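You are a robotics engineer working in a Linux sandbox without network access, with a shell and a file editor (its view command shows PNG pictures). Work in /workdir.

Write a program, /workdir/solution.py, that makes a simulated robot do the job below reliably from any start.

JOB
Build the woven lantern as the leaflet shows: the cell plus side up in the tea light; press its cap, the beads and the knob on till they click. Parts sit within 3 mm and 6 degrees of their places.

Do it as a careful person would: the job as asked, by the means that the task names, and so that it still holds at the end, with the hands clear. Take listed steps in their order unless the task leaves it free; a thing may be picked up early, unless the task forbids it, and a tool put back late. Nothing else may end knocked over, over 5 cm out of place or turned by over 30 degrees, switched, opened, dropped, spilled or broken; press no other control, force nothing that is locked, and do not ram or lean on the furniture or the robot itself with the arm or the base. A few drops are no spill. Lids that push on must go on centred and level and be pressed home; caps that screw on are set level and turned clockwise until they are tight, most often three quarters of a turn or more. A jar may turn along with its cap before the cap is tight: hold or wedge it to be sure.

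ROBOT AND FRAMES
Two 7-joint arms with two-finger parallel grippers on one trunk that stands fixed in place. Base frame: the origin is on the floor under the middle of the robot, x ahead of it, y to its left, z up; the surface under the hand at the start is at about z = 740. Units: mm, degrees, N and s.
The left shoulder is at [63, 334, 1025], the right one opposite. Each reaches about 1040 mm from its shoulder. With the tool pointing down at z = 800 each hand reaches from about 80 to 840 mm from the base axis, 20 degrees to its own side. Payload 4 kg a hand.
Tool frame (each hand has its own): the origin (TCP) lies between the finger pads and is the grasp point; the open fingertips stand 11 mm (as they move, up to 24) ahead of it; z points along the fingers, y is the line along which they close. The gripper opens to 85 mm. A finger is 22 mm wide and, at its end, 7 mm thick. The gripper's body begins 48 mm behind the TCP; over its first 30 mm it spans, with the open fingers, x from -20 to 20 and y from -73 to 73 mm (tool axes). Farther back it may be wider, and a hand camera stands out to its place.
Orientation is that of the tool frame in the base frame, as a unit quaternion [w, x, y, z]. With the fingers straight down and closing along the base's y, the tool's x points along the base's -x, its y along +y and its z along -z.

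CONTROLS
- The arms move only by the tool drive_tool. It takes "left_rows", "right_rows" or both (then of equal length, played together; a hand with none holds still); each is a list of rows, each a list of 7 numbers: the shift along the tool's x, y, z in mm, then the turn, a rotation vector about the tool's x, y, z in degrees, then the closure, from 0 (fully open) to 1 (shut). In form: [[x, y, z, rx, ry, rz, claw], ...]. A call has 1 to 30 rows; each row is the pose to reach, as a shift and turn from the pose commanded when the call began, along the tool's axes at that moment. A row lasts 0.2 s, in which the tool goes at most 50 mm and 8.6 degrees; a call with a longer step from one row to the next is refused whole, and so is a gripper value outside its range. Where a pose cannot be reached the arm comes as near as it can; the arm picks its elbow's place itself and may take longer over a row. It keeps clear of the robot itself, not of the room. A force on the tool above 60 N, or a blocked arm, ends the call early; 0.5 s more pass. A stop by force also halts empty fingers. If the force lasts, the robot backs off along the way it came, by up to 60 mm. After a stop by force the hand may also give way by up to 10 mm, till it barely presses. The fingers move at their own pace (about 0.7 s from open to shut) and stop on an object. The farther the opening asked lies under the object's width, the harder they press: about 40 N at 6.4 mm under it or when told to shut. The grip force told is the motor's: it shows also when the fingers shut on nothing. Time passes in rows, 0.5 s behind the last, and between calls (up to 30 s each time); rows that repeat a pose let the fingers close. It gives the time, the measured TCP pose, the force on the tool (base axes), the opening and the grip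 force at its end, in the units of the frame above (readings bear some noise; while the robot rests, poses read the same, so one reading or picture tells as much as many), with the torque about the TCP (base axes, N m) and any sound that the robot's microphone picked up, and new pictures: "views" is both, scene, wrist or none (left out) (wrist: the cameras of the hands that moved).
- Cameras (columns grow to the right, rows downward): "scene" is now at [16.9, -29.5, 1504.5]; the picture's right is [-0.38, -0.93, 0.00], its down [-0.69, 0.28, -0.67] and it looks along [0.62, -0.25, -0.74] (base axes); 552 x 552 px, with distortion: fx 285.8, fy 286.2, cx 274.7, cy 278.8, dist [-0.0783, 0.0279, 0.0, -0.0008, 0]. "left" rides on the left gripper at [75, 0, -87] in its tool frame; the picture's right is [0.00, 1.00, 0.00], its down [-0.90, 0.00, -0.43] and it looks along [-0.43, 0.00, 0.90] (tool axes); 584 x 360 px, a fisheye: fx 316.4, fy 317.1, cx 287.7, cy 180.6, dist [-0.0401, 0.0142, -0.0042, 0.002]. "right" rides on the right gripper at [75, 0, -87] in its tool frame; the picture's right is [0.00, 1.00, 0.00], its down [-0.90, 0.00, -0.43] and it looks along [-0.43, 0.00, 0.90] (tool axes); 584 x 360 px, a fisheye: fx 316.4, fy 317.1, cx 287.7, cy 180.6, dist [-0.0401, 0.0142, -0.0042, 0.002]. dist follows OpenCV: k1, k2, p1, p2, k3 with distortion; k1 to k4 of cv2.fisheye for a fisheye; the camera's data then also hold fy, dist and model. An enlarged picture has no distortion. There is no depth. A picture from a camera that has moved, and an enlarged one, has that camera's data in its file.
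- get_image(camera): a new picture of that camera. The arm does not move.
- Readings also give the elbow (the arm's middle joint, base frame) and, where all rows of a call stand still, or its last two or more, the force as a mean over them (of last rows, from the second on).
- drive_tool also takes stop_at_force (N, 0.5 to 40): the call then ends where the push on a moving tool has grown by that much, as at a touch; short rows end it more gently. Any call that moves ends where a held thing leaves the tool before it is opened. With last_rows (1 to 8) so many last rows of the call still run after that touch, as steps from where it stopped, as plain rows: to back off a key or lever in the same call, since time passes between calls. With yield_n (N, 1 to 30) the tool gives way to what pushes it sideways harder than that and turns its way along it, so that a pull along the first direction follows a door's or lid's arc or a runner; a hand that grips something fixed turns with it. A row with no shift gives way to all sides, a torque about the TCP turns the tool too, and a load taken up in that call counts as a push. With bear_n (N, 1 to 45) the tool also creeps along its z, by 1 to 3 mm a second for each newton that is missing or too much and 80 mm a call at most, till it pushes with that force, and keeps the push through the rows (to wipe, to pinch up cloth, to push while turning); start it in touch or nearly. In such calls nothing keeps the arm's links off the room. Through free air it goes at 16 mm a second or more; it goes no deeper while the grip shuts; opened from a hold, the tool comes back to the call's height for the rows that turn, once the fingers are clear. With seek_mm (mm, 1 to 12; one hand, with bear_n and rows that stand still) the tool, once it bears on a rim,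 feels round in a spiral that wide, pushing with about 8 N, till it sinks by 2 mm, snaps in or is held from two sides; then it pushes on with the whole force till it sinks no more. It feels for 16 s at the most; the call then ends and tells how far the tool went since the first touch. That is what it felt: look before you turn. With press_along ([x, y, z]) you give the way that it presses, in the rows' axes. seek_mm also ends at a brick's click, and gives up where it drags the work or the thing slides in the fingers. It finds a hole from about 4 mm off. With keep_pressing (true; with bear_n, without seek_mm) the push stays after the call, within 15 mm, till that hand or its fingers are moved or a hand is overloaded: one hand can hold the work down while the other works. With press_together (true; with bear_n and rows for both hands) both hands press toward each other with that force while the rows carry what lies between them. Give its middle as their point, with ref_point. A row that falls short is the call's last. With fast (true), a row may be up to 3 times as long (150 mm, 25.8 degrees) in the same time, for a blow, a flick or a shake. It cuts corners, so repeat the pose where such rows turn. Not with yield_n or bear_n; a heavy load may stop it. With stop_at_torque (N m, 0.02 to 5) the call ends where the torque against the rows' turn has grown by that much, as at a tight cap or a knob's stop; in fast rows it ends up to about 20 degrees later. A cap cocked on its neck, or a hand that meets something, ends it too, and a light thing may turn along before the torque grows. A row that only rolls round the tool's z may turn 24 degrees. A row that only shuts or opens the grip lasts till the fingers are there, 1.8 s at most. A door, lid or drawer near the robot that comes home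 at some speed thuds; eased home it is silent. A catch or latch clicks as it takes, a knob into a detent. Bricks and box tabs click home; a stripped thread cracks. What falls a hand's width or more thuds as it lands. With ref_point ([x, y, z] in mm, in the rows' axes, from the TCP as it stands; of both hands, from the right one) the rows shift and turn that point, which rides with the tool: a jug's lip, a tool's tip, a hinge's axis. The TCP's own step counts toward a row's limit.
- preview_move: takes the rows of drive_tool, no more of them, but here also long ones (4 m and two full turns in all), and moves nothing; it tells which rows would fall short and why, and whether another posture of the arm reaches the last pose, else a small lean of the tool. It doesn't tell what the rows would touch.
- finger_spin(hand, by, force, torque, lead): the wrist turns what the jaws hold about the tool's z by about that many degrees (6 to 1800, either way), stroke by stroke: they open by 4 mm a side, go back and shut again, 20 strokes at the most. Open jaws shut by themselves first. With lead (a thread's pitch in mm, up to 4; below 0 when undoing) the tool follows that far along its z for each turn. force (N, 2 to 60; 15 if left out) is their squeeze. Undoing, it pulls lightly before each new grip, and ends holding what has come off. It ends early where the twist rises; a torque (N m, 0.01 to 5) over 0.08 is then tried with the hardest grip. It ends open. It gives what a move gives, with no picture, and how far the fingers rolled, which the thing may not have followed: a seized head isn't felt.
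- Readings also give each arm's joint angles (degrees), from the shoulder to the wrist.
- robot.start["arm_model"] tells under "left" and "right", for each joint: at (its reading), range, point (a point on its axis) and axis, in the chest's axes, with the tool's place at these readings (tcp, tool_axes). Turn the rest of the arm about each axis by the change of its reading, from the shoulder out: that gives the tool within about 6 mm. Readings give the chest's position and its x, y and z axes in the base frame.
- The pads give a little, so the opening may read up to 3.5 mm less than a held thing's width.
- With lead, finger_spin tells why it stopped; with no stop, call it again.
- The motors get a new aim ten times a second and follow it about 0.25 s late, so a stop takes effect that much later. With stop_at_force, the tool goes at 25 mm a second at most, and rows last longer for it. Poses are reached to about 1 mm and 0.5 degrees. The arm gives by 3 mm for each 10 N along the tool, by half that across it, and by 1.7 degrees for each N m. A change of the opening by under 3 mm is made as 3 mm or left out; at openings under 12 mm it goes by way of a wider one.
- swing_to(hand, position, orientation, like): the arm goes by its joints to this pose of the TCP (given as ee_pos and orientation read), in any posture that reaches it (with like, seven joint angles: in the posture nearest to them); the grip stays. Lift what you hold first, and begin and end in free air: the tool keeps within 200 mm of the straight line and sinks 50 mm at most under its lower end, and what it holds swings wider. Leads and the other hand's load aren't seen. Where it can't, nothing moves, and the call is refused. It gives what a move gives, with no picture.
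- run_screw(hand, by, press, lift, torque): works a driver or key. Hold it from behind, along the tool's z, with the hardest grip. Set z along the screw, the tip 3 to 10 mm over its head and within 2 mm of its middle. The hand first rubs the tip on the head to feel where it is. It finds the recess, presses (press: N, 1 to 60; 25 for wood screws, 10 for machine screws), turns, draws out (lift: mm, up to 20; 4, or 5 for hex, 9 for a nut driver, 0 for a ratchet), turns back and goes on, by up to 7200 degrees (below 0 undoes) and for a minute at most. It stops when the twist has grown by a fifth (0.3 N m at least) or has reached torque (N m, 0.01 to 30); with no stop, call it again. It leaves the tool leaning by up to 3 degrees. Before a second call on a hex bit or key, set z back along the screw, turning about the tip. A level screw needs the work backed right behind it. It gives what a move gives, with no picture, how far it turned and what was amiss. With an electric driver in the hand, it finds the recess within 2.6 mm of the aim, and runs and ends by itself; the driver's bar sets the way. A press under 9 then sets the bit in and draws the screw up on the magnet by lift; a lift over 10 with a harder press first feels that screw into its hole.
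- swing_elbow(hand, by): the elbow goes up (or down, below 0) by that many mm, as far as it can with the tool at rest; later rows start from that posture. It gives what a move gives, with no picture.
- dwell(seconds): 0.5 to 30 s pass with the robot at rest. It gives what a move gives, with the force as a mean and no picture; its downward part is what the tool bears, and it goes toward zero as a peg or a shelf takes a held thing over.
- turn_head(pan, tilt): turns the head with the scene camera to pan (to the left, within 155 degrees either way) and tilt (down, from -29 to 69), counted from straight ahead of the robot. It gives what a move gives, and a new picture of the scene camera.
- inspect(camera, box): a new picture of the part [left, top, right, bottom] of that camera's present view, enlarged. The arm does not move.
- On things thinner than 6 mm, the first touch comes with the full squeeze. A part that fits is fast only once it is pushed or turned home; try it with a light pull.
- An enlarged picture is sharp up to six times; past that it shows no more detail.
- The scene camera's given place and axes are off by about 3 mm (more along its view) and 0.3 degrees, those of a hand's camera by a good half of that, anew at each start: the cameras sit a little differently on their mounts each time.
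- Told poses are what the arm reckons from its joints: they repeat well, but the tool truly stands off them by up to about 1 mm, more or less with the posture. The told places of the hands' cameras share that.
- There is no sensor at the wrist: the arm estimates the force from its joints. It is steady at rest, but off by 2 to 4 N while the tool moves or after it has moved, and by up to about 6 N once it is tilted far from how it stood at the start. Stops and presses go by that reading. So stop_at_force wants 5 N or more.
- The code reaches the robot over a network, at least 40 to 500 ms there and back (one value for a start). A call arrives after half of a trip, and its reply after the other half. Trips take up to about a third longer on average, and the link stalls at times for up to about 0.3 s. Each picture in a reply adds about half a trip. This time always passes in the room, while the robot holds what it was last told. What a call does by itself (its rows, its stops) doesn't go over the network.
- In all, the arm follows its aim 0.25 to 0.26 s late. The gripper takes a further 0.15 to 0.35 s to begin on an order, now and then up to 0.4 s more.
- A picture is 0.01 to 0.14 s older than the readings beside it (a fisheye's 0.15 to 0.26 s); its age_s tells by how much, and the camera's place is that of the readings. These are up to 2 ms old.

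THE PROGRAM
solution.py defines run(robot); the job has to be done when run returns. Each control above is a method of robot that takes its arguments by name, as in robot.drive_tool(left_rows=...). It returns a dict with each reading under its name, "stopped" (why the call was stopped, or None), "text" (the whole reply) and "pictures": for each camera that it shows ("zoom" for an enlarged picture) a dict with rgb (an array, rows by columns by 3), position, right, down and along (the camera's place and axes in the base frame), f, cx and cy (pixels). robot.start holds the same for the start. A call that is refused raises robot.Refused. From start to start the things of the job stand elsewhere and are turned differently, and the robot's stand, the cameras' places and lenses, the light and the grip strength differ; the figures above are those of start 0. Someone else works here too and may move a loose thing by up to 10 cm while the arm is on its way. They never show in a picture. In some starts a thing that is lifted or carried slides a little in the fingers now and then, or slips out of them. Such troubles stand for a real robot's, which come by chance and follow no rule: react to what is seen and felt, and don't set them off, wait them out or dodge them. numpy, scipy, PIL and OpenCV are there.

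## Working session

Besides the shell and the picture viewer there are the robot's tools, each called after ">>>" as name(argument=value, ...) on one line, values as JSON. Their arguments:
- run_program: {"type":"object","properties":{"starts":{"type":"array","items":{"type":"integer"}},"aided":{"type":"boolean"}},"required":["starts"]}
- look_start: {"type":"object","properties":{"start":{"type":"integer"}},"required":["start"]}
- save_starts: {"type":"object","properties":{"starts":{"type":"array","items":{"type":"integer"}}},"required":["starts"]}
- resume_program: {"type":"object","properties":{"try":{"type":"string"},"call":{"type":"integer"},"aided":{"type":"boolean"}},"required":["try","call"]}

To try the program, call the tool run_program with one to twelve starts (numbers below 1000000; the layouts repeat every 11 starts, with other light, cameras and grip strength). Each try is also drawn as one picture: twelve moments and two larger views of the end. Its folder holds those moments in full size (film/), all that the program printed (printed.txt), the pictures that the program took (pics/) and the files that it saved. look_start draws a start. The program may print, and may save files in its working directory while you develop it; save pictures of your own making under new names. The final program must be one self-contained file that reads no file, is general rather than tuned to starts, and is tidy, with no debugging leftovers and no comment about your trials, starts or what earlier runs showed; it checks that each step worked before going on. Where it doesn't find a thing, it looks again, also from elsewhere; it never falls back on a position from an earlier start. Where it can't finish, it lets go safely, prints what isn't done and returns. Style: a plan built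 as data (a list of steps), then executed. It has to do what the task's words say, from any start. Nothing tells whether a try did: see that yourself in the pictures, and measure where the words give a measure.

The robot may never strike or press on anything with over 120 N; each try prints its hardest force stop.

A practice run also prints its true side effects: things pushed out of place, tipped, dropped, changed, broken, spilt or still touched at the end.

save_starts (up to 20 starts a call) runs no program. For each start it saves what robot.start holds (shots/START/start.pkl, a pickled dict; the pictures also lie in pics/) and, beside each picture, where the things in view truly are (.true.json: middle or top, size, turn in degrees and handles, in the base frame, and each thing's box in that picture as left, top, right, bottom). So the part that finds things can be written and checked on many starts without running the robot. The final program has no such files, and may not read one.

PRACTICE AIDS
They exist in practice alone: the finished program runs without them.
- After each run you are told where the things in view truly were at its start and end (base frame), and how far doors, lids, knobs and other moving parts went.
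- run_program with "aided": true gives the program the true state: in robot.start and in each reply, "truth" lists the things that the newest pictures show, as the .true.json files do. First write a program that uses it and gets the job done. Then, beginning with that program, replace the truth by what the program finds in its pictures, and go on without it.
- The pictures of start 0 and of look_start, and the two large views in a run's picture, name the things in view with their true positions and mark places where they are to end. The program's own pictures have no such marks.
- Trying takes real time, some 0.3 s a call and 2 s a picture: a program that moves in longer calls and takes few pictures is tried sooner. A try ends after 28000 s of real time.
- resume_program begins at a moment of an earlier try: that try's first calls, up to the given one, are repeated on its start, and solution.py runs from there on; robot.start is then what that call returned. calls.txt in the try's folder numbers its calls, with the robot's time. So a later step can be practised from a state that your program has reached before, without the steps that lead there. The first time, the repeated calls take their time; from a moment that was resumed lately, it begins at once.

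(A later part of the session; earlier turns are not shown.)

```bash
cd /workdir && ls && wc -l src/*.py dev/*.py && cat dev/build.sh && cat src/10_geometry.py src/20_shapes.py
```

```text
__pycache__
dev
pics
runs
shots
solution.py
src
start0
   84 src/10_geometry.py
  112 src/20_shapes.py
  100 src/25_parts.py
  175 src/30_vision.py
  170 src/40_hand.py
  163 src/50_survey.py
   97 src/60_kinds.py
  162 src/65_bench.py
  351 src/70_builder.py
   78 dev/core.py
    8 dev/ed.py
   79 dev/hooks.py
   55 dev/lib0.py
   13 dev/mont.py
   37 dev/off.py
   24 dev/x_press.py
   23 dev/x_settle.py
    8 dev/x_survey.py
 1739 total
#!/bin/sh
cd /workdir; cat src/[0-9]*.py "$@" > solution.py; python3 -m py_compile solution.py
from dataclasses import dataclass
from functools import cached_property, lru_cache
from itertools import product

import cv2
import numpy as np
from scipy.optimize import least_squares
from scipy.spatial import ConvexHull
from scipy.spatial.transform import Rotation

RANDOM = np.random.default_rng(0)


class Trouble(Exception):
    """A step did not go as planned."""


# ---------------------------------------------------------------- poses (4 x 4, mm and degrees)

def pose(position=(0, 0, 0), turn=(0, 0, 0)):
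    """The pose with this position and this rotation vector."""
    T = np.eye(4)
    T[:3, :3] = Rotation.from_rotvec(np.array(turn, float), degrees=True).as_matrix()
    T[:3, 3] = position
    return T


def shift(x=0.0, y=0.0, z=0.0):
    return pose((x, y, z))


def turned(x=0.0, y=0.0, z=0.0):
    return pose(turn=(x, y, z))


def inv(T):
    return np.linalg.inv(T)


def apply(T, points):
    return np.asarray(points, float) @ T[:3, :3].T + T[:3, 3]


def turn_of(T):
    return Rotation.from_matrix(T[:3, :3]).as_rotvec(degrees=True)


def yaw_of(T):
    return float(np.degrees(np.arctan2(T[1, 0], T[0, 0])))


def lean_of(T):
    return float(np.degrees(np.arccos(np.clip(T[2, 2], -1, 1))))


def at(T, position):
    """T's orientation at another position."""
    T = T.copy()
    T[:3, 3] = position
    return T


def between(A, B, share):
    """The pose that lies this share of the way from A to B."""
    return at(A @ pose(turn=share * turn_of(inv(A) @ B)), A[:3, 3] + share * (B[:3, 3] - A[:3, 3]))


def norm(v):
    return np.linalg.norm(v, axis=-1)


def unit(v):
    v = np.asarray(v, float)
    return v / np.maximum(norm(v), 1e-9)[..., None]


def ramp(value, none, full):
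    return np.clip((value - none) / (full - none), 0, 1)


def wrap(angle, period=360.0):
    return (angle + period / 2) % period - period / 2


# ---------------------------------------------------------------- shapes

class Shape:
    """A thing as the cameras see it: its edges, and convex solids that hide what lies behind them."""

    def __init__(self):
        self.points, self.tangents = np.zeros((0, 3)), np.zeros((0, 3))
        self.corners = np.zeros((0, 3))
        self.solids, self.walls, self.balls = [], [], []

    def line(self, corners, step, closed=False):
        corners = np.array(corners, float)
        ends = np.roll(corners, -1, axis=0) if closed else corners[1:]
        for a, b in zip(corners, ends):
            count = max(1, int(round(norm(b - a) / step)))
            share = (np.arange(count)[:, None] + 0.75) / (count + 0.5)
            self.points = np.vstack([self.points, a + share * (b - a)])
            self.tangents = np.vstack([self.tangents, np.tile(unit(b - a), (count, 1))])
        return self

    def rectangle(self, x, y, z, half_x, half_y, step):
        return self.line([(x + i * half_x, y + j * half_y, z) for i, j in CORNERS], step, closed=True)

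    def circle(self, radius, z, count=48):
        rim = ring(count)
        self.points = np.vstack([self.points, radius * rim + (0, 0, z)])
        self.tangents = np.vstack([self.tangents, np.cross(UP, rim)])
        return self

    def solid(self, corners):
        self.corners = np.vstack([self.corners, corners])
        self.solids.append(np.unique(ConvexHull(corners).equations.round(6), axis=0))
        return self

    def box(self, xs, ys, zs):
        return self.solid([(x, y, z) for x in xs for y in ys for z in zs])

    def outlines(self, radius, low, high, step):
        """The two lines where an upright cylinder turns away from the eye."""
        self.walls.append((radius, np.arange(low + step, high - step / 2, step)))
        return self

    def drum(self, radius, low, high):
        return self.solid(np.vstack([radius * ring(24) + (0, 0, z) for z in (low, high)]))

    def tube(self, inner, outer, low, high):
        for a, b in zip(ring(12), np.roll(ring(12), 1, axis=0)):
            self.solid([r * c + (0, 0, z) for r in (inner, outer) for c in (a, b) for z in (low, high)])
        return self

    def ball(self, profile):
        """A convex turned piece with this profile of (radius, z); only its outline counts as an edge."""
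        self.balls.append(np.array(profile, float))
        return self.solid(np.vstack([radius * ring(12) + (0, 0, z) for radius, z in profile]))

    def edges(self, eye):
        """Points and directions of the edges and outlines, for an eye in the shape's own frame."""
        points, tangents = [self.points], [self.tangents]
        for radius, heights in self.walls:
            if norm(eye[:2]) > 1.2 * radius:
                for side in (-1, 1):
                    angle = np.arctan2(eye[1], eye[0]) + side * np.arccos(radius / norm(eye[:2]))
                    points.append([(radius * np.cos(angle), radius * np.sin(angle), z) for z in heights])
                    tangents.append(np.tile(UP, (len(heights), 1)))
        for profile in self.balls:
            sight, size = eye - (0, 0, profile[:, 1].mean()), profile[:, 0].max()
            a = unit(np.cross(sight, (0.01, 0.02, 1)))
            rim = ring(int(6 * size)) @ np.array([a, unit(np.cross(sight, a)), UP])
            normals = rim + sight * size / norm(sight) ** 2
            radii, zs = profile[(np.column_stack([norm(normals[:, :2]), normals[:, 2]]) @ profile.T).argmax(axis=1)].T
            points.append(np.column_stack([radii[:, None] * unit(normals[:, :2]), zs]))
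            tangents.append(np.cross(unit(sight), rim))
        return np.vstack(points), np.vstack(tangents)

    def hides(self, points, eye, margin):
        """Which points (in the shape's frame) its solids, grown by the margin, hide from the eye."""
        hidden = np.zeros(len(points), bool)
        for planes in self.solids:
            height = points @ planes[:, :3].T + planes[:, 3] - margin
            rate = (eye - points) @ planes[:, :3].T
            rate[np.abs(rate) < 1e-9] = 1e-9
            cut = -height / rate
            enter = np.where(rate < 0, cut, 0).max(axis=1).clip(0)
            leave = np.where(rate > 0, cut, 1).min(axis=1).clip(None, 1)
            hidden |= (enter < leave) & (leave < 1)
        return hidden

    def distance(self, points):
        """About how far these points (in the shape's frame) lie outside it."""
        return np.min([(points @ planes[:, :3].T + planes[:, 3]).max(axis=1) for planes in self.solids], axis=0)


def clearance(points, things, most=15.0):
    """How far each point lies outside these things, given as (shape, pose); at most so far."""
    room = np.full(len(points), most)
    for shape, T in things:
        local = apply(inv(T), points)
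        near = ((local > shape.corners.min(axis=0) - most) & (local < shape.corners.max(axis=0) + most)).all(axis=1)
        if near.any():
            room[near] = np.minimum(room[near], shape.distance(local[near]))
    return room


def ring(count):
    angle = np.arange(count) * 2 * np.pi / count
    return np.column_stack([np.cos(angle), np.sin(angle), np.zeros(count)])


UP = np.array([0.0, 0.0, 1.0])
CORNERS = ((1, 1), (-1, 1), (-1, -1), (1, -1))
```

```bash
cd /workdir && cat src/25_parts.py src/60_kinds.py
```

```text
# ---------------------------------------------------------------- the parts of the kit (mm)

TABLE = 740.0
BASE_TOP = 26.0
POST_SPAN = 46.0
POST_HEIGHT = 102.0
FRAME_THICK = 8.0
ARCH_RADIUS = 51.0
PEDESTAL = 14.0
BEAD_PROFILE = np.array([(7.45, 0), (9.03, 2.9), (9.55, 9.2), (8.15, 13.5), (4.65, 16.8), (0, 17.4)])


def base_shape():
    """Origin: the middle of its top."""
    shape = Shape().rectangle(0, 0, 0, 58, 58, 6).circle(25.4, 7, 36).box((-58, 58), (-58, 58), (-16, 0))
    for i, j in CORNERS:
        shape.rectangle(i * POST_SPAN, j * POST_SPAN, 0, 5.1, 5.1, 1.7)
    return shape.tube(20.5, 25.4, 0, 7)


def jig_shape():
    """Origin: that of the base."""
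    return Shape().box((-66, 66), (-66, 66), (-BASE_TOP, -7))


def body_shape():
    shape = Shape().drum(19, 0, 9).circle(19, 0).circle(19, 9).circle(16.5, 14).circle(5, 10.3, 30)
    return shape.tube(13.7, 16.5, 9, 14)


def cell_shape():
    return Shape().drum(12.25, 0, 5).circle(12.25, 0, 24).circle(12.25, 5, 72)


def cap_shape():
    flame = np.vstack([r * ring(8) + (0, 0, z) for r, z in ((2, 11), (4.5, 18), (3.8, 24), (0.8, 31))])
    return Shape().drum(19.4, 0, 11).outlines(19.4, 0, 11, 2).circle(19.4, 0, 60).circle(19.4, 11, 60).solid(flame)


def shade_shape():
    return Shape().tube(26, 28.3, 0, 70).outlines(28.3, 0, 70, 4).circle(28.3, 0, 60).circle(28.3, 70, 60)


def post_shape():
    """Origin: where the tenon meets the shaft."""
    shape = Shape().drum(3, POST_HEIGHT, POST_HEIGHT + 18).outlines(3, POST_HEIGHT, POST_HEIGHT + 15, 1.5)
    shape.box((-3, 3), (-3, 3), (0, POST_HEIGHT)).box((-4.7, 4.7), (-4.7, 4.7), (-12, 0))
    for i, j in CORNERS:
        shape.box((1.8 * i, 7 * i), (1.8 * j, 7 * j), (0, POST_HEIGHT))
        shape.line([(6.85 * i, 6.85 * j, 1), (6.85 * i, 6.85 * j, POST_HEIGHT - 1)], 4)
        for x, y in ((1.9 * i, 6.9 * j), (6.9 * i, 1.9 * j)):
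            shape.line([(x, y, 1), (x, y, POST_HEIGHT - 5)], 7)
        for z in (0, POST_HEIGHT):
            shape.line([(3 * i, 6.9 * j, z), (6.9 * i, 6.9 * j, z), (6.9 * i, 3 * j, z)], 1.3)
    return shape


def panel_shape():
    """Origin: the middle of its lower edge, which runs along x."""
    shape = Shape().box((-42.5, 42.5), (-1.2, 1.2), (0, 100))
    for y in (-1.2, 1.2):
        for x in (-42.5, 42.5):
            shape.line([(x, y, 3), (x, y, 97)], 3)
        for z in (0, 100):
            shape.line([(-40, y, z), (40, y, z)], 3)
    return shape


def frame_shape():
    shape = Shape()
    for z in (0, FRAME_THICK):
        shape.rectangle(0, 0, z, 58, 58, 6).rectangle(0, 0, z, 31, 31, 6)
    for i, j in CORNERS:
        shape.rectangle(i * POST_SPAN, j * POST_SPAN, FRAME_THICK, 3.5, 3.5, 2.4)
    for s in (-1, 1):
        shape.box((-58, 58), (31 * s, 58 * s), (0, FRAME_THICK)).box((31 * s, 58 * s), (-58, 58), (0, FRAME_THICK))
        shape.rectangle(44 * s, 0, FRAME_THICK, 5.3, 1.9, 2.6).rectangle(0, 44 * s, FRAME_THICK, 1.9, 5.3, 2.6)
    return shape


def arch_shape():
    """Origin: the middle between its feet, which lie along x."""
    shape = Shape()
    bow = np.array([(np.cos(a), 0, np.sin(a)) for a in np.radians(np.arange(0, 181, 5))])
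    for y in (-1.5, 1.5):
        for radius in (ARCH_RADIUS - 14, ARCH_RADIUS):
            shape.line(radius * bow[:18] + (0, y, 0), 4).line(radius * bow[19:] + (0, y, 0), 4)
        for x in (-44, 44):
            shape.line([(x - 5, y, 0), (x - 5, y, -5), (x - 3.5, y, -7), (x + 3.5, y, -7), (x + 5, y, -5),
                        (x + 5, y, 0)], 2.5)
    shape.box((-49, -39), (-1.5, 1.5), (-7, 0)).box((39, 49), (-1.5, 1.5), (-7, 0))
    for k in range(0, 36, 3):
        shape.solid([r * c + (0, y, 0) for r in (ARCH_RADIUS - 13.6, ARCH_RADIUS) for y in (-1.5, 1.5)
                     for c in bow[max(k - 1, 0):k + 4]])
    return shape


BASE, JIG = base_shape(), jig_shape()
POST_RACK = Shape().box((-45, 45), (-45, 45), (0, 18))
CARD_RACK = Shape().box((-61, 61), (-130, 130), (0, 21))

# ---------------------------------------------------------------- the kinds of parts, and the plan

@dataclass(frozen=True, eq=False)
class Kind:
    """How a kind of part is handled. Lengths are in the part's own frame."""
    name: str
    shape: Shape
    width: float            # between the pads
    grips: tuple            # where the pads may meet it: point, line of closing, awkwardness
    depth: float            # how far the fingertips reach past that point
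    entry: float            # from its first touch to its seat
    period: float = 0.0     # the turn after which it looks the same; 0 if it is round
    feet: tuple = ((0, 0, 0),)  # the points that have to meet their places
    drop: float = 0.0       # how far above its seat the fingers have to stop
    lift: float = 8.0       # straight up, to get it free
    crown: float = 0.0      # the height at which it is pressed till it clicks, if it is

    @property
    def is_ball(self):
        return bool(self.shape.balls)


def round_grips(z):
    return tuple(((0, 0, z), axis, 0) for axis in ring(24)[:12])


X, Y = (1, 0, 0), (0, 1, 0)
TEA_LIGHT = Kind("tea light", body_shape(), 38, round_grips(6), 3, 7, drop=4)
CELL = Kind("cell", cell_shape(), 24.5, round_grips(3.5), 2, 3.7, drop=2.2)
CAP = Kind("cap", cap_shape(), 38.8, round_grips(7), 5, 5, drop=1.5, crown=11)
SHADE = Kind("shade", shade_shape(), 56.6, round_grips(56), 12, 7)
POST = Kind("post", post_shape(), 14, (((0, 0, 88), X, 0), ((0, 0, 88), Y, 0)), 12, 12, 90, ((0, 0, -12),), lift=18)
PANEL = Kind("panel", panel_shape(), 2.4, tuple(((x, 0, 91), Y, abs(x) / 10) for x in (0, -10, 10)), 9, POST_HEIGHT,
             180, ((-42, 0, 0), (42, 0, 0)), lift=21)
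FRAME = Kind("frame", frame_shape(), 27,
             tuple((44.5 * out + aside * np.cross(UP, out) + 5 * UP, out, abs(aside) / 2)
                   for out in ring(4) for aside in (0, -14, 14)),
             3.5, 18, 90, tuple((POST_SPAN * i, POST_SPAN * j, 0) for i, j in CORNERS))
BEAD = Kind("bead", Shape().ball(BEAD_PROFILE), 18.8, round_grips(8.5), 6, 10, drop=1.5, crown=17.4)
ARCH = Kind("arch", arch_shape(), 3, (((0, 0, 44), Y, 0), ((-19, 0, 41), Y, 1), ((19, 0, 41), Y, 1)), 9, 7, 180,
            ((-44, 0, -7), (44, 0, -7)), lift=21)
KNOB = Kind("knob", Shape().ball(1.31 * BEAD_PROFILE), 24.8, round_grips(11), 7.5, 9, drop=1.5, crown=22.8)


@dataclass(eq=False)
class Part:
    kind: Kind
    pose: np.ndarray
    colour: str = ""

    @property
    def thing(self):
        return self.kind.shape, self.pose

    @property
    def corners(self):
        return apply(self.pose, self.kind.shape.corners)

    def moved_to(self, T):
        return Part(self.kind, T, self.colour)


@dataclass(frozen=True)
class Step:
    name: str
    kind: Kind
    place: tuple            # x, y, z and turn, from the middle of the base's top
    on: tuple = ()          # the parts that take it, if the base doesn't
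    colour: str = ""


def post_name(i, j):
    return f"{'far' if i > 0 else 'near'} {'left' if j > 0 else 'right'} post"


DECK = POST_HEIGHT + FRAME_THICK
POST_ORDER = ((1, -1), (-1, -1), (1, 1), (-1, 1))
PLAN = [
    Step("tea light", TEA_LIGHT, (0, 0, 0, 0)),
    Step("cell", CELL, (0, 0, 10.3, 0), ("tea light",)),
    Step("cap", CAP, (0, 0, 9, 0), ("tea light",)),
    Step("shade", SHADE, (0, 0, 0, 0)),
    *[Step(post_name(i, j), POST, (POST_SPAN * i, POST_SPAN * j, 0, 0)) for i, j in POST_ORDER],
    Step("far panel", PANEL, (POST_SPAN, 0, 0, 90), (post_name(1, 1), post_name(1, -1)), "red"),
    Step("right panel", PANEL, (0, -POST_SPAN, 0, 0), (post_name(1, -1), post_name(-1, -1)), "blue"),
    Step("left panel", PANEL, (0, POST_SPAN, 0, 0), (post_name(1, 1), post_name(-1, 1)), "blue"),
    Step("near panel", PANEL, (-POST_SPAN, 0, 0, 90), (post_name(-1, 1), post_name(-1, -1)), "red"),
    Step("frame", FRAME, (0, 0, POST_HEIGHT, 0), tuple(post_name(i, j) for i, j in CORNERS)),
    *[Step("bead on the " + post_name(i, j), BEAD, (POST_SPAN * i, POST_SPAN * j, DECK, 0), ("frame",))
      for i, j in POST_ORDER],
    Step("red arch", ARCH, (0, 0, DECK, 0), ("frame",), "red"),
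    Step("blue arch", ARCH, (0, 0, DECK, 90), ("frame",), "blue"),
    Step("knob", KNOB, (0, 0, DECK + ARCH_RADIUS, 0), ("blue arch",)),
]
STEPS = {step.name: step for step in PLAN}
```

```bash
cd /workdir && cat src/65_bench.py
```

```text
# ---------------------------------------------------------------- what stands where

class Bench:
    """What is known of the table: its fixtures, the parts in the racks and the lantern so far."""

    def __init__(self, survey, base):
        self.survey, self.base = survey, base
        self.table = base[2, 3] - BASE_TOP
        self.built, self.stock, self.passed_over = {}, [], []
        self.fixtures = [(JIG, base), *self.find_bounds()]
        posts, cards = self.find_rack("post rack", POST_RACK), self.find_rack("card rack", CARD_RACK)
        self.stock += [Part(POST, posts @ shift(27 * i, 27 * j, 18)) for i, j in CORNERS]
        for slot in (cards @ shift(y=46 * (k - 2.5)) for k in range(6)):
            if card := survey.card_in(slot):
                kind, height = (PANEL, 5) if card[0] == "panel" else (ARCH, 12)
                self.stock.append(Part(kind, slot @ shift(z=height), card[1]))

    def find_rack(self, name, shape):
        found = self.survey.find(name, 0.7)
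        if not found:
            raise Trouble(f"the {name} is not to be seen")
        T = shift(z=self.table - TABLE) @ found[0][1]
        self.fixtures.append((shape, T))
        return T

    def find_bounds(self):
        """The wall at the table's right end and the leaflet that leans behind the kit."""
        survey, (x, y) = self.survey, self.base[:2, 3]
        bare = survey.layer(0, "table")
        wall = survey.ys[(bare.mean(axis=0) < 0.25) & (survey.ys < y)].max(initial=survey.ys[0])
        foot = survey.xs[(bare[:, np.abs(survey.ys - y) < 150].mean(axis=1) < 0.15)
                         & (survey.xs > x)].min(initial=survey.xs[-1])
        leaflet = [(foot + back, side, z) for side in (-1000, 1000) for back, z in ((0, 0), (400, 0), (180, 400))]
        return [(Shape().box((0, 1200), (wall - 400, wall), (0, 900)), shift(z=self.table)),
                (Shape().solid(leaflet), shift(z=self.table))]

    def lantern(self, but=()):
        return [(BASE, self.base)] + [part.thing for name, part in self.built.items() if name not in but]

    def obstacles(self, but=None):
        return self.fixtures + self.lantern() + [part.thing for part in self.stock if part is not but]

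    def shift_lantern(self, change):
        self.base = change @ self.base
        for part in self.built.values():
            part.pose = change @ part.pose

    def candidates(self, step, near):
        """The parts that may serve this step, the likeliest first."""
        parts = [part for part in self.stock if (part.kind, part.colour) == (step.kind, step.colour)]
        parts.sort(key=lambda part: norm(part.pose[:3, 3] - near))
        if step.kind.name in LOOKS:
            raised = shift(z=self.table - TABLE + (PEDESTAL if step.kind is CELL else 0))
            parts += [Part(step.kind, raised @ T) for _, T in self.survey.find(step.kind.name, 0.68)
                      if clearance(apply(T, [(0, 0, 5)]), self.fixtures)[0] > 3]
        return [part for part in parts
                if all(kind is not step.kind or norm(part.pose[:2, 3] - spot) > 10 for kind, spot in self.passed_over)]

    def clutter(self, but):
        """A map of how high unknown and loose things stand, apart from this part."""
        known = np.zeros_like(self.survey.heights)
        for shape, T in self.fixtures + [but.thing]:
            outline = self.survey.cells(apply(T, shape.corners)).round().astype(np.int32)
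            cv2.fillConvexPoly(known, cv2.convexHull(outline), 1)
        return self.survey.heights * (1 - cv2.dilate(known, np.ones((7, 7))))

    def seat(self, step):
        """Where the part belongs, going by how the parts that take it really stand."""
        meant = self.base @ pose(step.place[:3], (0, 0, step.place[3]))
        takers = [self.built[name] for name in step.on]
        if len(takers) == 1:
            on, height = takers[0].pose, step.place[2] - STEPS[step.on[0]].place[2]
            turn = turned(z=wrap(yaw_of(on) - yaw_of(self.base), 90) * (takers[0].kind is FRAME))
            middle = apply(on, (0, 0, height + step.kind.entry)) - step.kind.entry * UP
            return at(turn @ self.base, middle) @ pose((*step.place[:2], 0), (0, 0, step.place[3]))
        if takers:
            tops = np.array([apply(post.pose, (0, 0, step.place[2] + step.kind.entry)) for post in takers])
            holes = apply(self.base, POST_SPAN * np.sign(apply(inv(self.base), tops)))
            a, b = ((points - points.mean(axis=0))[:, :2] @ (1, 1j) for points in (holes, tops))
            turn = turned(z=np.degrees(np.angle(np.sum(b * a.conj()))))
            return at(turn @ meant, (*tops.mean(axis=0)[:2], meant[2, 3]))
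        return meant


def alike(kind, T):
    """The poses in which the part looks as it does at T."""
    return [T @ turned(z=turn) for turn in np.arange(0, 360, kind.period or 15)]


def nearest_alike(kind, T, wanted):
    return min(alike(kind, T), key=lambda U: norm(turn_of(inv(U) @ wanted)))


# ---------------------------------------------------------------- choosing a hold

def holds(part):
    """Every way to hold the part, as (awkwardness, tool pose), the easiest first."""
    kind, floor, found = part.kind, part.corners[:, 2].min(), []
    for (point, axis, awkwardness), way in product(kind.grips, (1, -1)):
        T, y = pose(apply(part.pose, point)), way * part.pose[:3, :3] @ axis
        if abs(y[2]) > 0.9:
            continue
        z = unit(y[2] * y - UP)
        T[:3, :3] = np.column_stack([np.cross(y, z), y, z])
        room = T[2, 3] - floor - 1.4
        for tilt in range(-65, 66, 5):
            sin, cos = abs(np.sin(np.radians(tilt))) + 1e-9, np.cos(np.radians(tilt))
            inset = min(11, room / 2 / sin)
            depth = min(kind.depth, (room - inset * sin) / cos)
            hold = T @ turned(y=tilt) @ shift(np.sign(tilt) * (11 - inset), 0, depth - fingertips(kind.width))
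            wanted = 15 if kind is POST else 0
            found.append((awkwardness + abs(tilt - wanted) / 3 + abs(heading(hold) - 175) / 60, hold))
    return sorted(found, key=lambda option: option[0])


def crowding(hold, opening, things, margin):
    """What it costs that the gripper comes so near these things; infinite if it would touch one."""
    skin = gripper_skin(opening)
    room = clearance(apply(hold, skin), things) - margin * np.where(skin[:, 2] < -16, 2.5, 1)
    return np.inf if room.min() < 0 else 12 * ramp(room.min(), 8, 0) ** 2


def choose_seat(hand, bench, step, in_hand):
    """Of the like-looking ways that the held part can sit, the handiest, as (cost, pose)."""
    kind, best = step.kind, (np.inf, None)
    seats = [(abs(heading(T @ inv(in_hand)) - 175) / 60, T) for T in alike(kind, bench.seat(step))]
    for cost, seat in sorted(seats, key=lambda option: option[0]):
        hold = shift(z=kind.drop + 1) @ seat @ inv(in_hand)
        if cost < best[0] and hand.can_take_up(hold) and hand.can_take_up(shift(z=kind.entry + 15) @ hold):
            cost += crowding(hold, kind.width + RELEASE, bench.obstacles(), 0)
            best = min(best, (cost, seat), key=lambda option: option[0])
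            if not kind.period and cost < np.inf:
                break
    return best


def choose_hold(hand, bench, part, later, known_as=None):
    """The hold that keeps clearest of the part's neighbours; later tells what its pose in the fingers will cost."""
    opening, obstacles, clutter = part.kind.width + PLAY, bench.obstacles(known_as or part), bench.clutter(part)
    spreads = [(cv2.dilate(clutter, cv2.getStructuringElement(cv2.MORPH_ELLIPSE, (n, n))), weight)
               for n, weight in ((1, 1.0), (5, 0.2), (11, 0.05))]
    best = np.inf, None
    for cost, hold in holds(part):
        if cost > best[0] - 3:
            break
        if not (hand.can_take_up(hold) and hand.can_take_up(shift(z=part.kind.lift) @ hold)):
            continue
        points = apply(hold, gripper_skin(opening))
        if points[:, 2].min() < bench.table + 0.5:
            continue
        for heights, weight in spreads:
            under = sample(heights, bench.survey.cells(points)[None], cv2.INTER_NEAREST)[0]
            cost += weight * np.sum((under > 0) & (under > points[:, 2] - bench.table))
        if cost < best[0]:
            cost += crowding(hold, opening, obstacles, 2.0)
        if cost < best[0]:
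            best = min(best, (cost + later(inv(hold) @ part.pose), hold), key=lambda option: option[0])
    if best[1] is not None:  #DEV
        note('  hold', p6(part.pose), 'yaw %.0f tilt %.0f cost %.1f' % (heading(best[1]), np.degrees(np.arcsin(best[1][2, 0])), best[0]), apply(inv(part.pose) @ best[1], (0, 0, 15)).round())  #DEV
    return best[1]
```

```bash
cd /workdir && cat src/70_builder.py
```

```text
# ---------------------------------------------------------------- building

def calibrate(views, base):
    """The camera's mount and the base's pose that best explain several views of the base."""
    matched = []
    for view in views:
        T, quality = fit(BASE, base, (3, 3, 2, 0.3, 0.3, 1.5), [view])
        note('  calib view', p6(T), round(quality, 2))  #DEV
        if quality < 0.45:
            raise Trouble("the base is not clearly seen")
        points, tangents = visible_edges(BASE, T, view)
        matched.append((view, points, view.match(apply(T, points), tangents @ T[:3, :3].T, 3)))

    def residuals(x):
        for view in views:
            view.camera = moved(view.told, x[:6])
        T = moved(base, [*x[6:9], 0, 0, x[9]])
        return np.concatenate([x / (2, 2, 2, 0.2, 0.2, 0.2, 5, 5, 0.1, 3)]
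                              + [0.3 * misfit(view, apply(T, points), match) for view, points, match in matched])

    x = least_squares(residuals, np.zeros(10)).x
    note('  calibrated', x.round(2))  #DEV
    return moved(np.eye(4), x[:6]), moved(base, [*x[6:9], 0, 0, x[9]])


# Where a part is aimed, along the tool's x and y, if it doesn't go in at once.
NUDGES = ((0, 0), (0, 0), (0, 0.5), (0, -0.5), (0.8, 0), (-0.8, 0), (0, 1), (0, -1), (1.2, 0.5), (-1.2, -0.5))


class Builder:
    """The right hand builds; the left hand's camera watches from the side."""

    def __init__(self, robot):
        self.hand, self.watcher = Hand(robot, "right"), Hand(robot, "left")
        self.bench = None
        self.held = None
        self.watching = None

    # ---- getting about

    @property
    def load(self):
        """The held part, in the base frame."""
        return self.held.moved_to(self.hand.pose @ self.held.pose)

    def gripper(self):
        return [(gripper_shape(self.hand.width), self.hand.pose)]

    def feel(self, *waypoints, **options):
        """Move; False if a touch ended the move."""
        arrived = self.hand.move(*waypoints, **options)
        if self.held and self.hand.width < self.held.kind.width / 2:
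            raise Trouble(f"the {self.held.kind.name} has slipped out of the fingers")
        return arrived

    def go(self, *waypoints, **options):
        if not self.feel(*waypoints, **options):
            raise Trouble(f"the arm stopped on its way ({self.hand.stopped})")

    def aloft(self, T):
        """T, raised until the gripper and its load pass over everything on the table."""
        parts = [*self.bench.built.values(), *self.bench.stock] if self.bench else []
        top = max([part.corners[:, 2].max() for part in parts], default=TABLE + 145)
        lowest = apply(T, gripper_shape(self.hand.opening).corners)[:, 2].min()
        if self.held:
            lowest = min(lowest, apply(T, self.held.corners)[:, 2].min())
        return self.hand.within_reach(shift(z=max(0, top + 22 - lowest)) @ T)

    def travel(self, goal):
        """Up, across with the wrist turning the way that its joint allows, and down to the goal."""
        start, end = self.aloft(self.hand.aim), self.aloft(goal)
        turn = heading(end) - heading(start)
        way = [at(turned(z=share * turn) @ between(start, turned(z=-turn) @ end, share),
                  between(start, end, share)[:3, 3]) for share in (1 / 3, 2 / 3)]
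        self.go(start, *map(self.aloft, way), end)
        self.hand.raise_elbow()
        self.go(goal, step=25)

    def watch(self, wanted):
        """Bring the left hand's camera to bear on the lantern, or take it out of the way."""
        watcher = self.watcher
        if wanted and not self.watching:
            middle = apply(self.bench.base, (0, 0, 100))
            yaw = np.degrees(np.arctan2(*(middle - watcher.shoulder)[1::-1])) - 3
            watcher.move(tool(middle, yaw, -42) @ pose(-CAMERA_AT - 620 * CAMERA_ALONG))
        elif not wanted and self.watching is not False:
            parked = tool(watcher.shoulder + (300, -120, 60), 0)
            watcher.move(at(watcher.pose, (*watcher.pose[:2, 3], parked[2, 3])), parked)
        self.watching = wanted

    # ---- looking

    def look_around(self):
        """Survey the table from above; each time from slightly different places."""
        hand, views = self.hand, []
        self.watch(False)
        offset = np.array([*RANDOM.uniform(0, 30, 2), 0])
        spots = [(x, y) for k, y in enumerate((190, -70, -320)) for x in (320, 490, 680)[::1 if k % 2 == 0 else -1]]
        self.go(self.aloft(hand.aim))
        hand.opening = WIDEST
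        for x, y in spots:
            place = (hand.shoulder[0] + x, hand.shoulder[1] + y, TABLE + 290) + offset
            goal = hand.within_reach(tool(place, 180, min(20, (x - 320) / 10)))
            self.go(goal) if views else self.travel(goal)
            views.append(hand.picture())
        survey = Survey(views, unhidden_pixels(hand), hand.shoulder)
        if self.bench:
            self.bench.survey, self.bench.passed_over = survey, []
        return survey

    def prepare(self):
        """Find the base, learn from it how the hand's camera sits on its mount, and take stock of the table."""
        hand, survey = self.hand, self.look_around()
        found = survey.find("base", 0.75)
        if not found:
            raise Trouble("the base is not to be seen")
        base = pose(found[0][1][:3, 3] + (0, 0, BASE_TOP), (0, 0, wrap(yaw_of(found[0][1]), 90)))
        hand.opening = 0
        self.travel(tool(apply(base, (-42, 0, fingertips(0) + 8))))
        if self.feel(shift(z=-16) @ hand.aim, step=1.5, stop_at_force=6):
            raise Trouble("the base is not to be felt")
        base[2, 3] = hand.pose[2, 3] - fingertips(0)
        self.go(shift(z=30) @ hand.aim, step=10)
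        hand.opening, views = WIDEST, []
        for yaw, tilt, distance in ((180, 0, 210), (270, 0, 270), (90, 0, 270), (180, 25, 280)):
            self.travel(tool(base[:3, 3], yaw, tilt) @ pose(-CAMERA_AT - distance * CAMERA_ALONG))
            views.append(hand.enlarged(apply(base, BASE.corners)))
        hand.mount, base = calibrate(views, base)
        for view in survey.views:
            view.camera = view.told @ hand.mount
        self.bench = Bench(Survey(survey.views, survey.unhidden, hand.shoulder), base)

    def both_views(self, points):
        self.watch(True)
        return [self.hand.enlarged(points), self.watcher.enlarged(points)]

    # ---- taking a part

    def fetch(self, step):
        """Get a part for this step into the fingers, looking again if none is where it was last seen."""
        bench = self.bench
        for looked in range(3):
            for part in bench.candidates(step, self.hand.shoulder)[:3]:
                bench.passed_over.append((part.kind, part.pose[:2, 3]))
                if self.take(part, lambda in_hand: choose_seat(self.hand, bench, step, in_hand)[0]):
                    return
            if looked < 2:
                self.look_around()
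        raise Trouble(f"no {step.kind.name} was found")

    def look_closely(self, part, above):
        """The part as the hand's camera sees it from above its hold, or None if it isn't there."""
        hand, kind, views = self.hand, part.kind, []
        racked = kind.name not in LOOKS
        stations = [above]
        if racked:
            stations.insert(0, pose(45 * unit((hand.shoulder - above[:3, 3]) * (1, 1, 0)) + 30 * UP) @ above)
        for station in map(hand.within_reach, stations):
            self.go(station, step=25) if views else self.travel(station)
            views.append(hand.enlarged(part.corners))
        others = self.gripper() + self.bench.obstacles(but=part)
        spread = (2.5, 2.5, 0.5, 0.5 * racked, 0.3 * racked, 1.5 if kind.period else 0)
        T, quality = fit(kind.shape, part.pose, spread, views, others)
        note('  look', p6(T), round(quality, 2)); show('look ' + kind.name, views, [(kind.shape, T)], others)  #DEV
        return part.moved_to(T) if quality > 0.5 else None

    def take(self, seen, later):
        """Look closely at the part, grip it and lift it. False if it isn't there or can't be had."""
        hand, kind = self.hand, seen.kind
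        hold = choose_hold(hand, self.bench, seen, later)
        if hold is None:
            return False
        if self.watching and norm(hold[:2, 3] - self.watcher.pose[:2, 3]) < 230:
            self.watch(False)
        hand.opening = kind.width + PLAY
        rise = seen.corners[:, 2].max() - apply(hold, gripper_shape(hand.opening).corners)[:, 2].min()
        part = self.look_closely(seen, shift(z=rise + 18) @ hold)
        if part is None:
            return False
        hold = part.pose @ inv(seen.pose) @ hold
        self.go(hand.within_reach(shift(z=rise + 5) @ hold), step=10)
        self.go(hold, step=4, stop_at_force=8)
        hand.settle(hold, within=0.6)
        hand.grip(kind.width - 2 if kind is SHADE else 0)
        note('  gripped', hand.width, hand.force)  #DEV
        if not max(kind.width - 4.5, kind.width / 2) < hand.width < kind.width + 2:
            hand.grip(kind.width + PLAY)
            return False
        in_hand = inv(hand.pose) @ part.pose
        self.held = part.moved_to(shift(y=-gripped_point(kind, in_hand)[1]) @ in_hand)
        self.bench.stock = [other for other in self.bench.stock if other is not seen]
        self.origin = part
        self.go(shift(z=kind.lift) @ hand.aim, step=7)
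        return True

    # ---- fitting a part

    def see_lantern(self, views, others):
        """Follow any shift of the lantern, and bring the side camera into agreement with the hand's."""
        bench = self.bench
        shape, was = bench.built["frame"].thing if "frame" in bench.built else (BASE, bench.base)
        others = others + [thing for thing in bench.lantern() if thing[0] is not shape]
        T, quality = fit(shape, was, (0.8, 0.8, 0, 0, 0, 0.4), views[:1], others)
        if quality > 0.5:
            bench.shift_lantern(T @ inv(was))
            aside, agreed = fit(shape, T, (2, 2, 2, 0, 0, 0), views[1:], others)
            note('  lantern', p6(inv(was) @ T)[[0, 1, 5]], round(quality, 2), p6(inv(T) @ aside)[:3], round(agreed, 2))  #DEV
            if agreed > 0.5:
                views[1].camera = T @ inv(aside) @ views[1].camera
                self.watcher.mount = inv(views[1].told) @ views[1].camera

    def line_up(self, step):
        """Measure how the part sits in the fingers, and how the parts stand that are to take it."""
        hand, bench, kind = self.hand, self.bench, step.kind
        ground = bench.built["frame"].corners if "frame" in bench.built else apply(bench.base, BASE.corners)
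        views = self.both_views(np.vstack([self.load.corners, ground]))
        self.see_lantern(views, self.gripper() + [self.load.thing])
        for name in set(step.on) - {"frame"}:
            taker = bench.built[name]
            spread = (0.5, 0.5, 0, 0, 0, 0) if taker.kind is TEA_LIGHT else (0.1, 0.1, 0, 0.3, 0.3, 0.3)
            T, quality = fit(*taker.thing, spread, views, self.gripper() + [self.load.thing] + bench.lantern([name]))
            if quality > 0.5:
                taker.pose = T
        others = self.gripper() + bench.lantern()
        pads = at(hand.pose, apply(hand.pose, gripped_point(kind, self.held.pose)))
        firm = 0 if kind.is_ball else 0.8 if kind is FRAME else 0.4
        T, quality = max((fit(*self.load.thing, (slide, 0.3, slide, firm, slide * (firm > 0), firm), views, others, pads)
                          for slide in (1.5, 5)), key=lambda found: found[1])
        note('  held change', p6(inv(pads) @ T @ inv(self.load.pose) @ pads), round(quality, 2), 'w', hand.width); show('held ' + step.name, views, [(kind.shape, T)], others)  #DEV
        if quality < 0.4:
            raise Trouble(f"the {kind.name} is not seen in the fingers")
        self.held.pose = inv(hand.pose) @ T

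    def insert(self, seat, entry):
        """Lower the part by feel; True if it got down to its seat."""
        kind = self.held.kind

        def height():
            return self.load.pose[2, 3] - seat[2, 3]

        clear = self.feel(shift(z=-8) @ self.hand.aim, step=1.5, stop_at_force=6)
        for force in (7, 10):
            if (clear or height() < entry - 2.5) and height() > kind.drop + 0.4 * (force - 6):
                clear = self.feel(shift(z=kind.drop - height() - 4) @ self.hand.aim, step=4 if height() > 30 else 2,
                                  stop_at_force=force)
        note('  down', p6(inv(seat) @ self.load.pose), self.hand.force)  #DEV
        return height() < min(kind.drop + 2, entry - 0.7)

    def put(self, step):
        """Carry the held part to its seat, work it in and let go."""
        hand, kind = self.hand, step.kind
        entry = 2 * kind.entry if step.name == "blue arch" else kind.entry
        hover = 46 if kind is SHADE else entry + 13
        seat = choose_seat(hand, self.bench, step, self.held.pose)[1]
        if seat is None:
            raise Trouble(f"the {kind.name} can't be fitted as it is held")

        def over(height):
            return shift(z=height) @ seat @ inv(self.held.pose)

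        self.travel(over(hover))
        for nudge in NUDGES:
            self.line_up(step)
            seat = nearest_alike(kind, self.bench.seat(step), seat)
            start = pose(hand.aim[:3, :2] @ nudge * (1, 1, 0)) @ over(entry + 2)
            self.go(over(hover), start, step=6)
            hand.settle(start, apply(self.held.pose, kind.feet), 0.3 if kind.period else 0.45)
            if self.insert(seat, entry):
                return self.let_go()
            self.go(over(hover), step=6)
        raise Trouble(f"the {kind.name} doesn't go into its seat")

    def let_go(self):
        hand, part = self.hand, self.load
        if hand.force[2] > 5:
            hand.move(shift(z=hand.force[2] / 3) @ hand.aim)
        self.held = None
        hand.grip(part.kind.width + RELEASE)
        rise = part.corners[:, 2].max() - apply(hand.pose, gripper_shape(hand.opening).corners)[:, 2].min()
        self.go(shift(z=rise + 15) @ hand.aim, step=10)

    def press(self, step):
        """Press on the part with the fingertips, harder and harder, until it clicks."""
        hand, seat = self.hand, self.bench.seat(step)
        hand.opening = 16 if step.kind is CAP else 0
        on_top = tool(apply(seat, (0, 0, step.kind.crown + 1 + fingertips(hand.opening))))
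        self.go(shift(z=36) @ on_top, step=10)
        self.go(shift(z=5) @ on_top, step=6)
        clicks = hand.clicks
        self.feel(shift(z=-6) @ on_top, step=1.5, stop_at_force=6)
        proud = hand.pose[2, 3] - on_top[2, 3]
        note('  touched', round(proud, 2))  #DEV
        for force in (12, 18, 24, 30, 37, 45, 45):
            if hand.clicks == clicks and abs(proud) < 2.5:
                hand.drive([hand.aim] * 6, bear_n=force)
                note('  pressed', force, round(hand.pose[2, 3] - on_top[2, 3], 2))  #DEV
        self.go(shift(z=3) @ hand.pose, shift(z=36) @ on_top, step=5)

    def check(self, step):
        """The part as it sits near its seat, or None if it isn't seen there."""
        kind, bench = step.kind, self.bench
        part = Part(kind, bench.seat(step), step.colour)
        views, others = self.both_views(part.corners), self.gripper() + bench.lantern()
        lean = 0 if kind.is_ball else 0.6
        T, quality = fit(*part.thing, (0.6, 0.6, 1.2, lean, lean, 1 if kind.period else 0), views, others)
        note('  seated', p6(inv(part.pose) @ T), round(quality, 2)); show('seated ' + step.name, views, [(kind.shape, T)], others)  #DEV
        if quality > 0.45 and norm(T[:3, 3] - part.pose[:3, 3]) < 2.4 and lean_of(T) < 4:
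            return part.moved_to(T)
        return None

    def attempt(self, step):
        if not self.held:
            self.fetch(step)
        clicks = self.hand.clicks
        self.put(step)
        if step.kind.crown and self.hand.clicks == clicks:
            self.press(step)
            if self.hand.clicks == clicks:
                raise Trouble(f"the {step.kind.name} has not clicked")
        part = self.check(step)
        if part is None:
            raise Trouble(f"the {step.kind.name} doesn't sit right")
        self.bench.built[step.name] = part

    def carry_out(self, step):
        note('STEP', step.name); checkpoint(self, step)  #DEV
        for _ in range(3):
            try:
                return self.attempt(step)
            except Trouble as trouble:
                print(f"{step.name}: {trouble}")
                note('TROUBLE', trouble)  #DEV
                if self.held and self.hand.width < self.held.kind.width / 2:
                    self.held = None
                    self.bench.stock.append(self.origin)
                    self.look_around()
                elif "found" in str(trouble) or not self.held:
                    break
        raise Trouble(f"the {step.name} could not be fitted")


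def run(robot):
    builder, steps = resume(robot)  #DEV
    try:
        if not builder.bench:
            builder.prepare()
        for step in steps:
            builder.carry_out(step)
    except Trouble as trouble:
        print("Stopped:", trouble)
```

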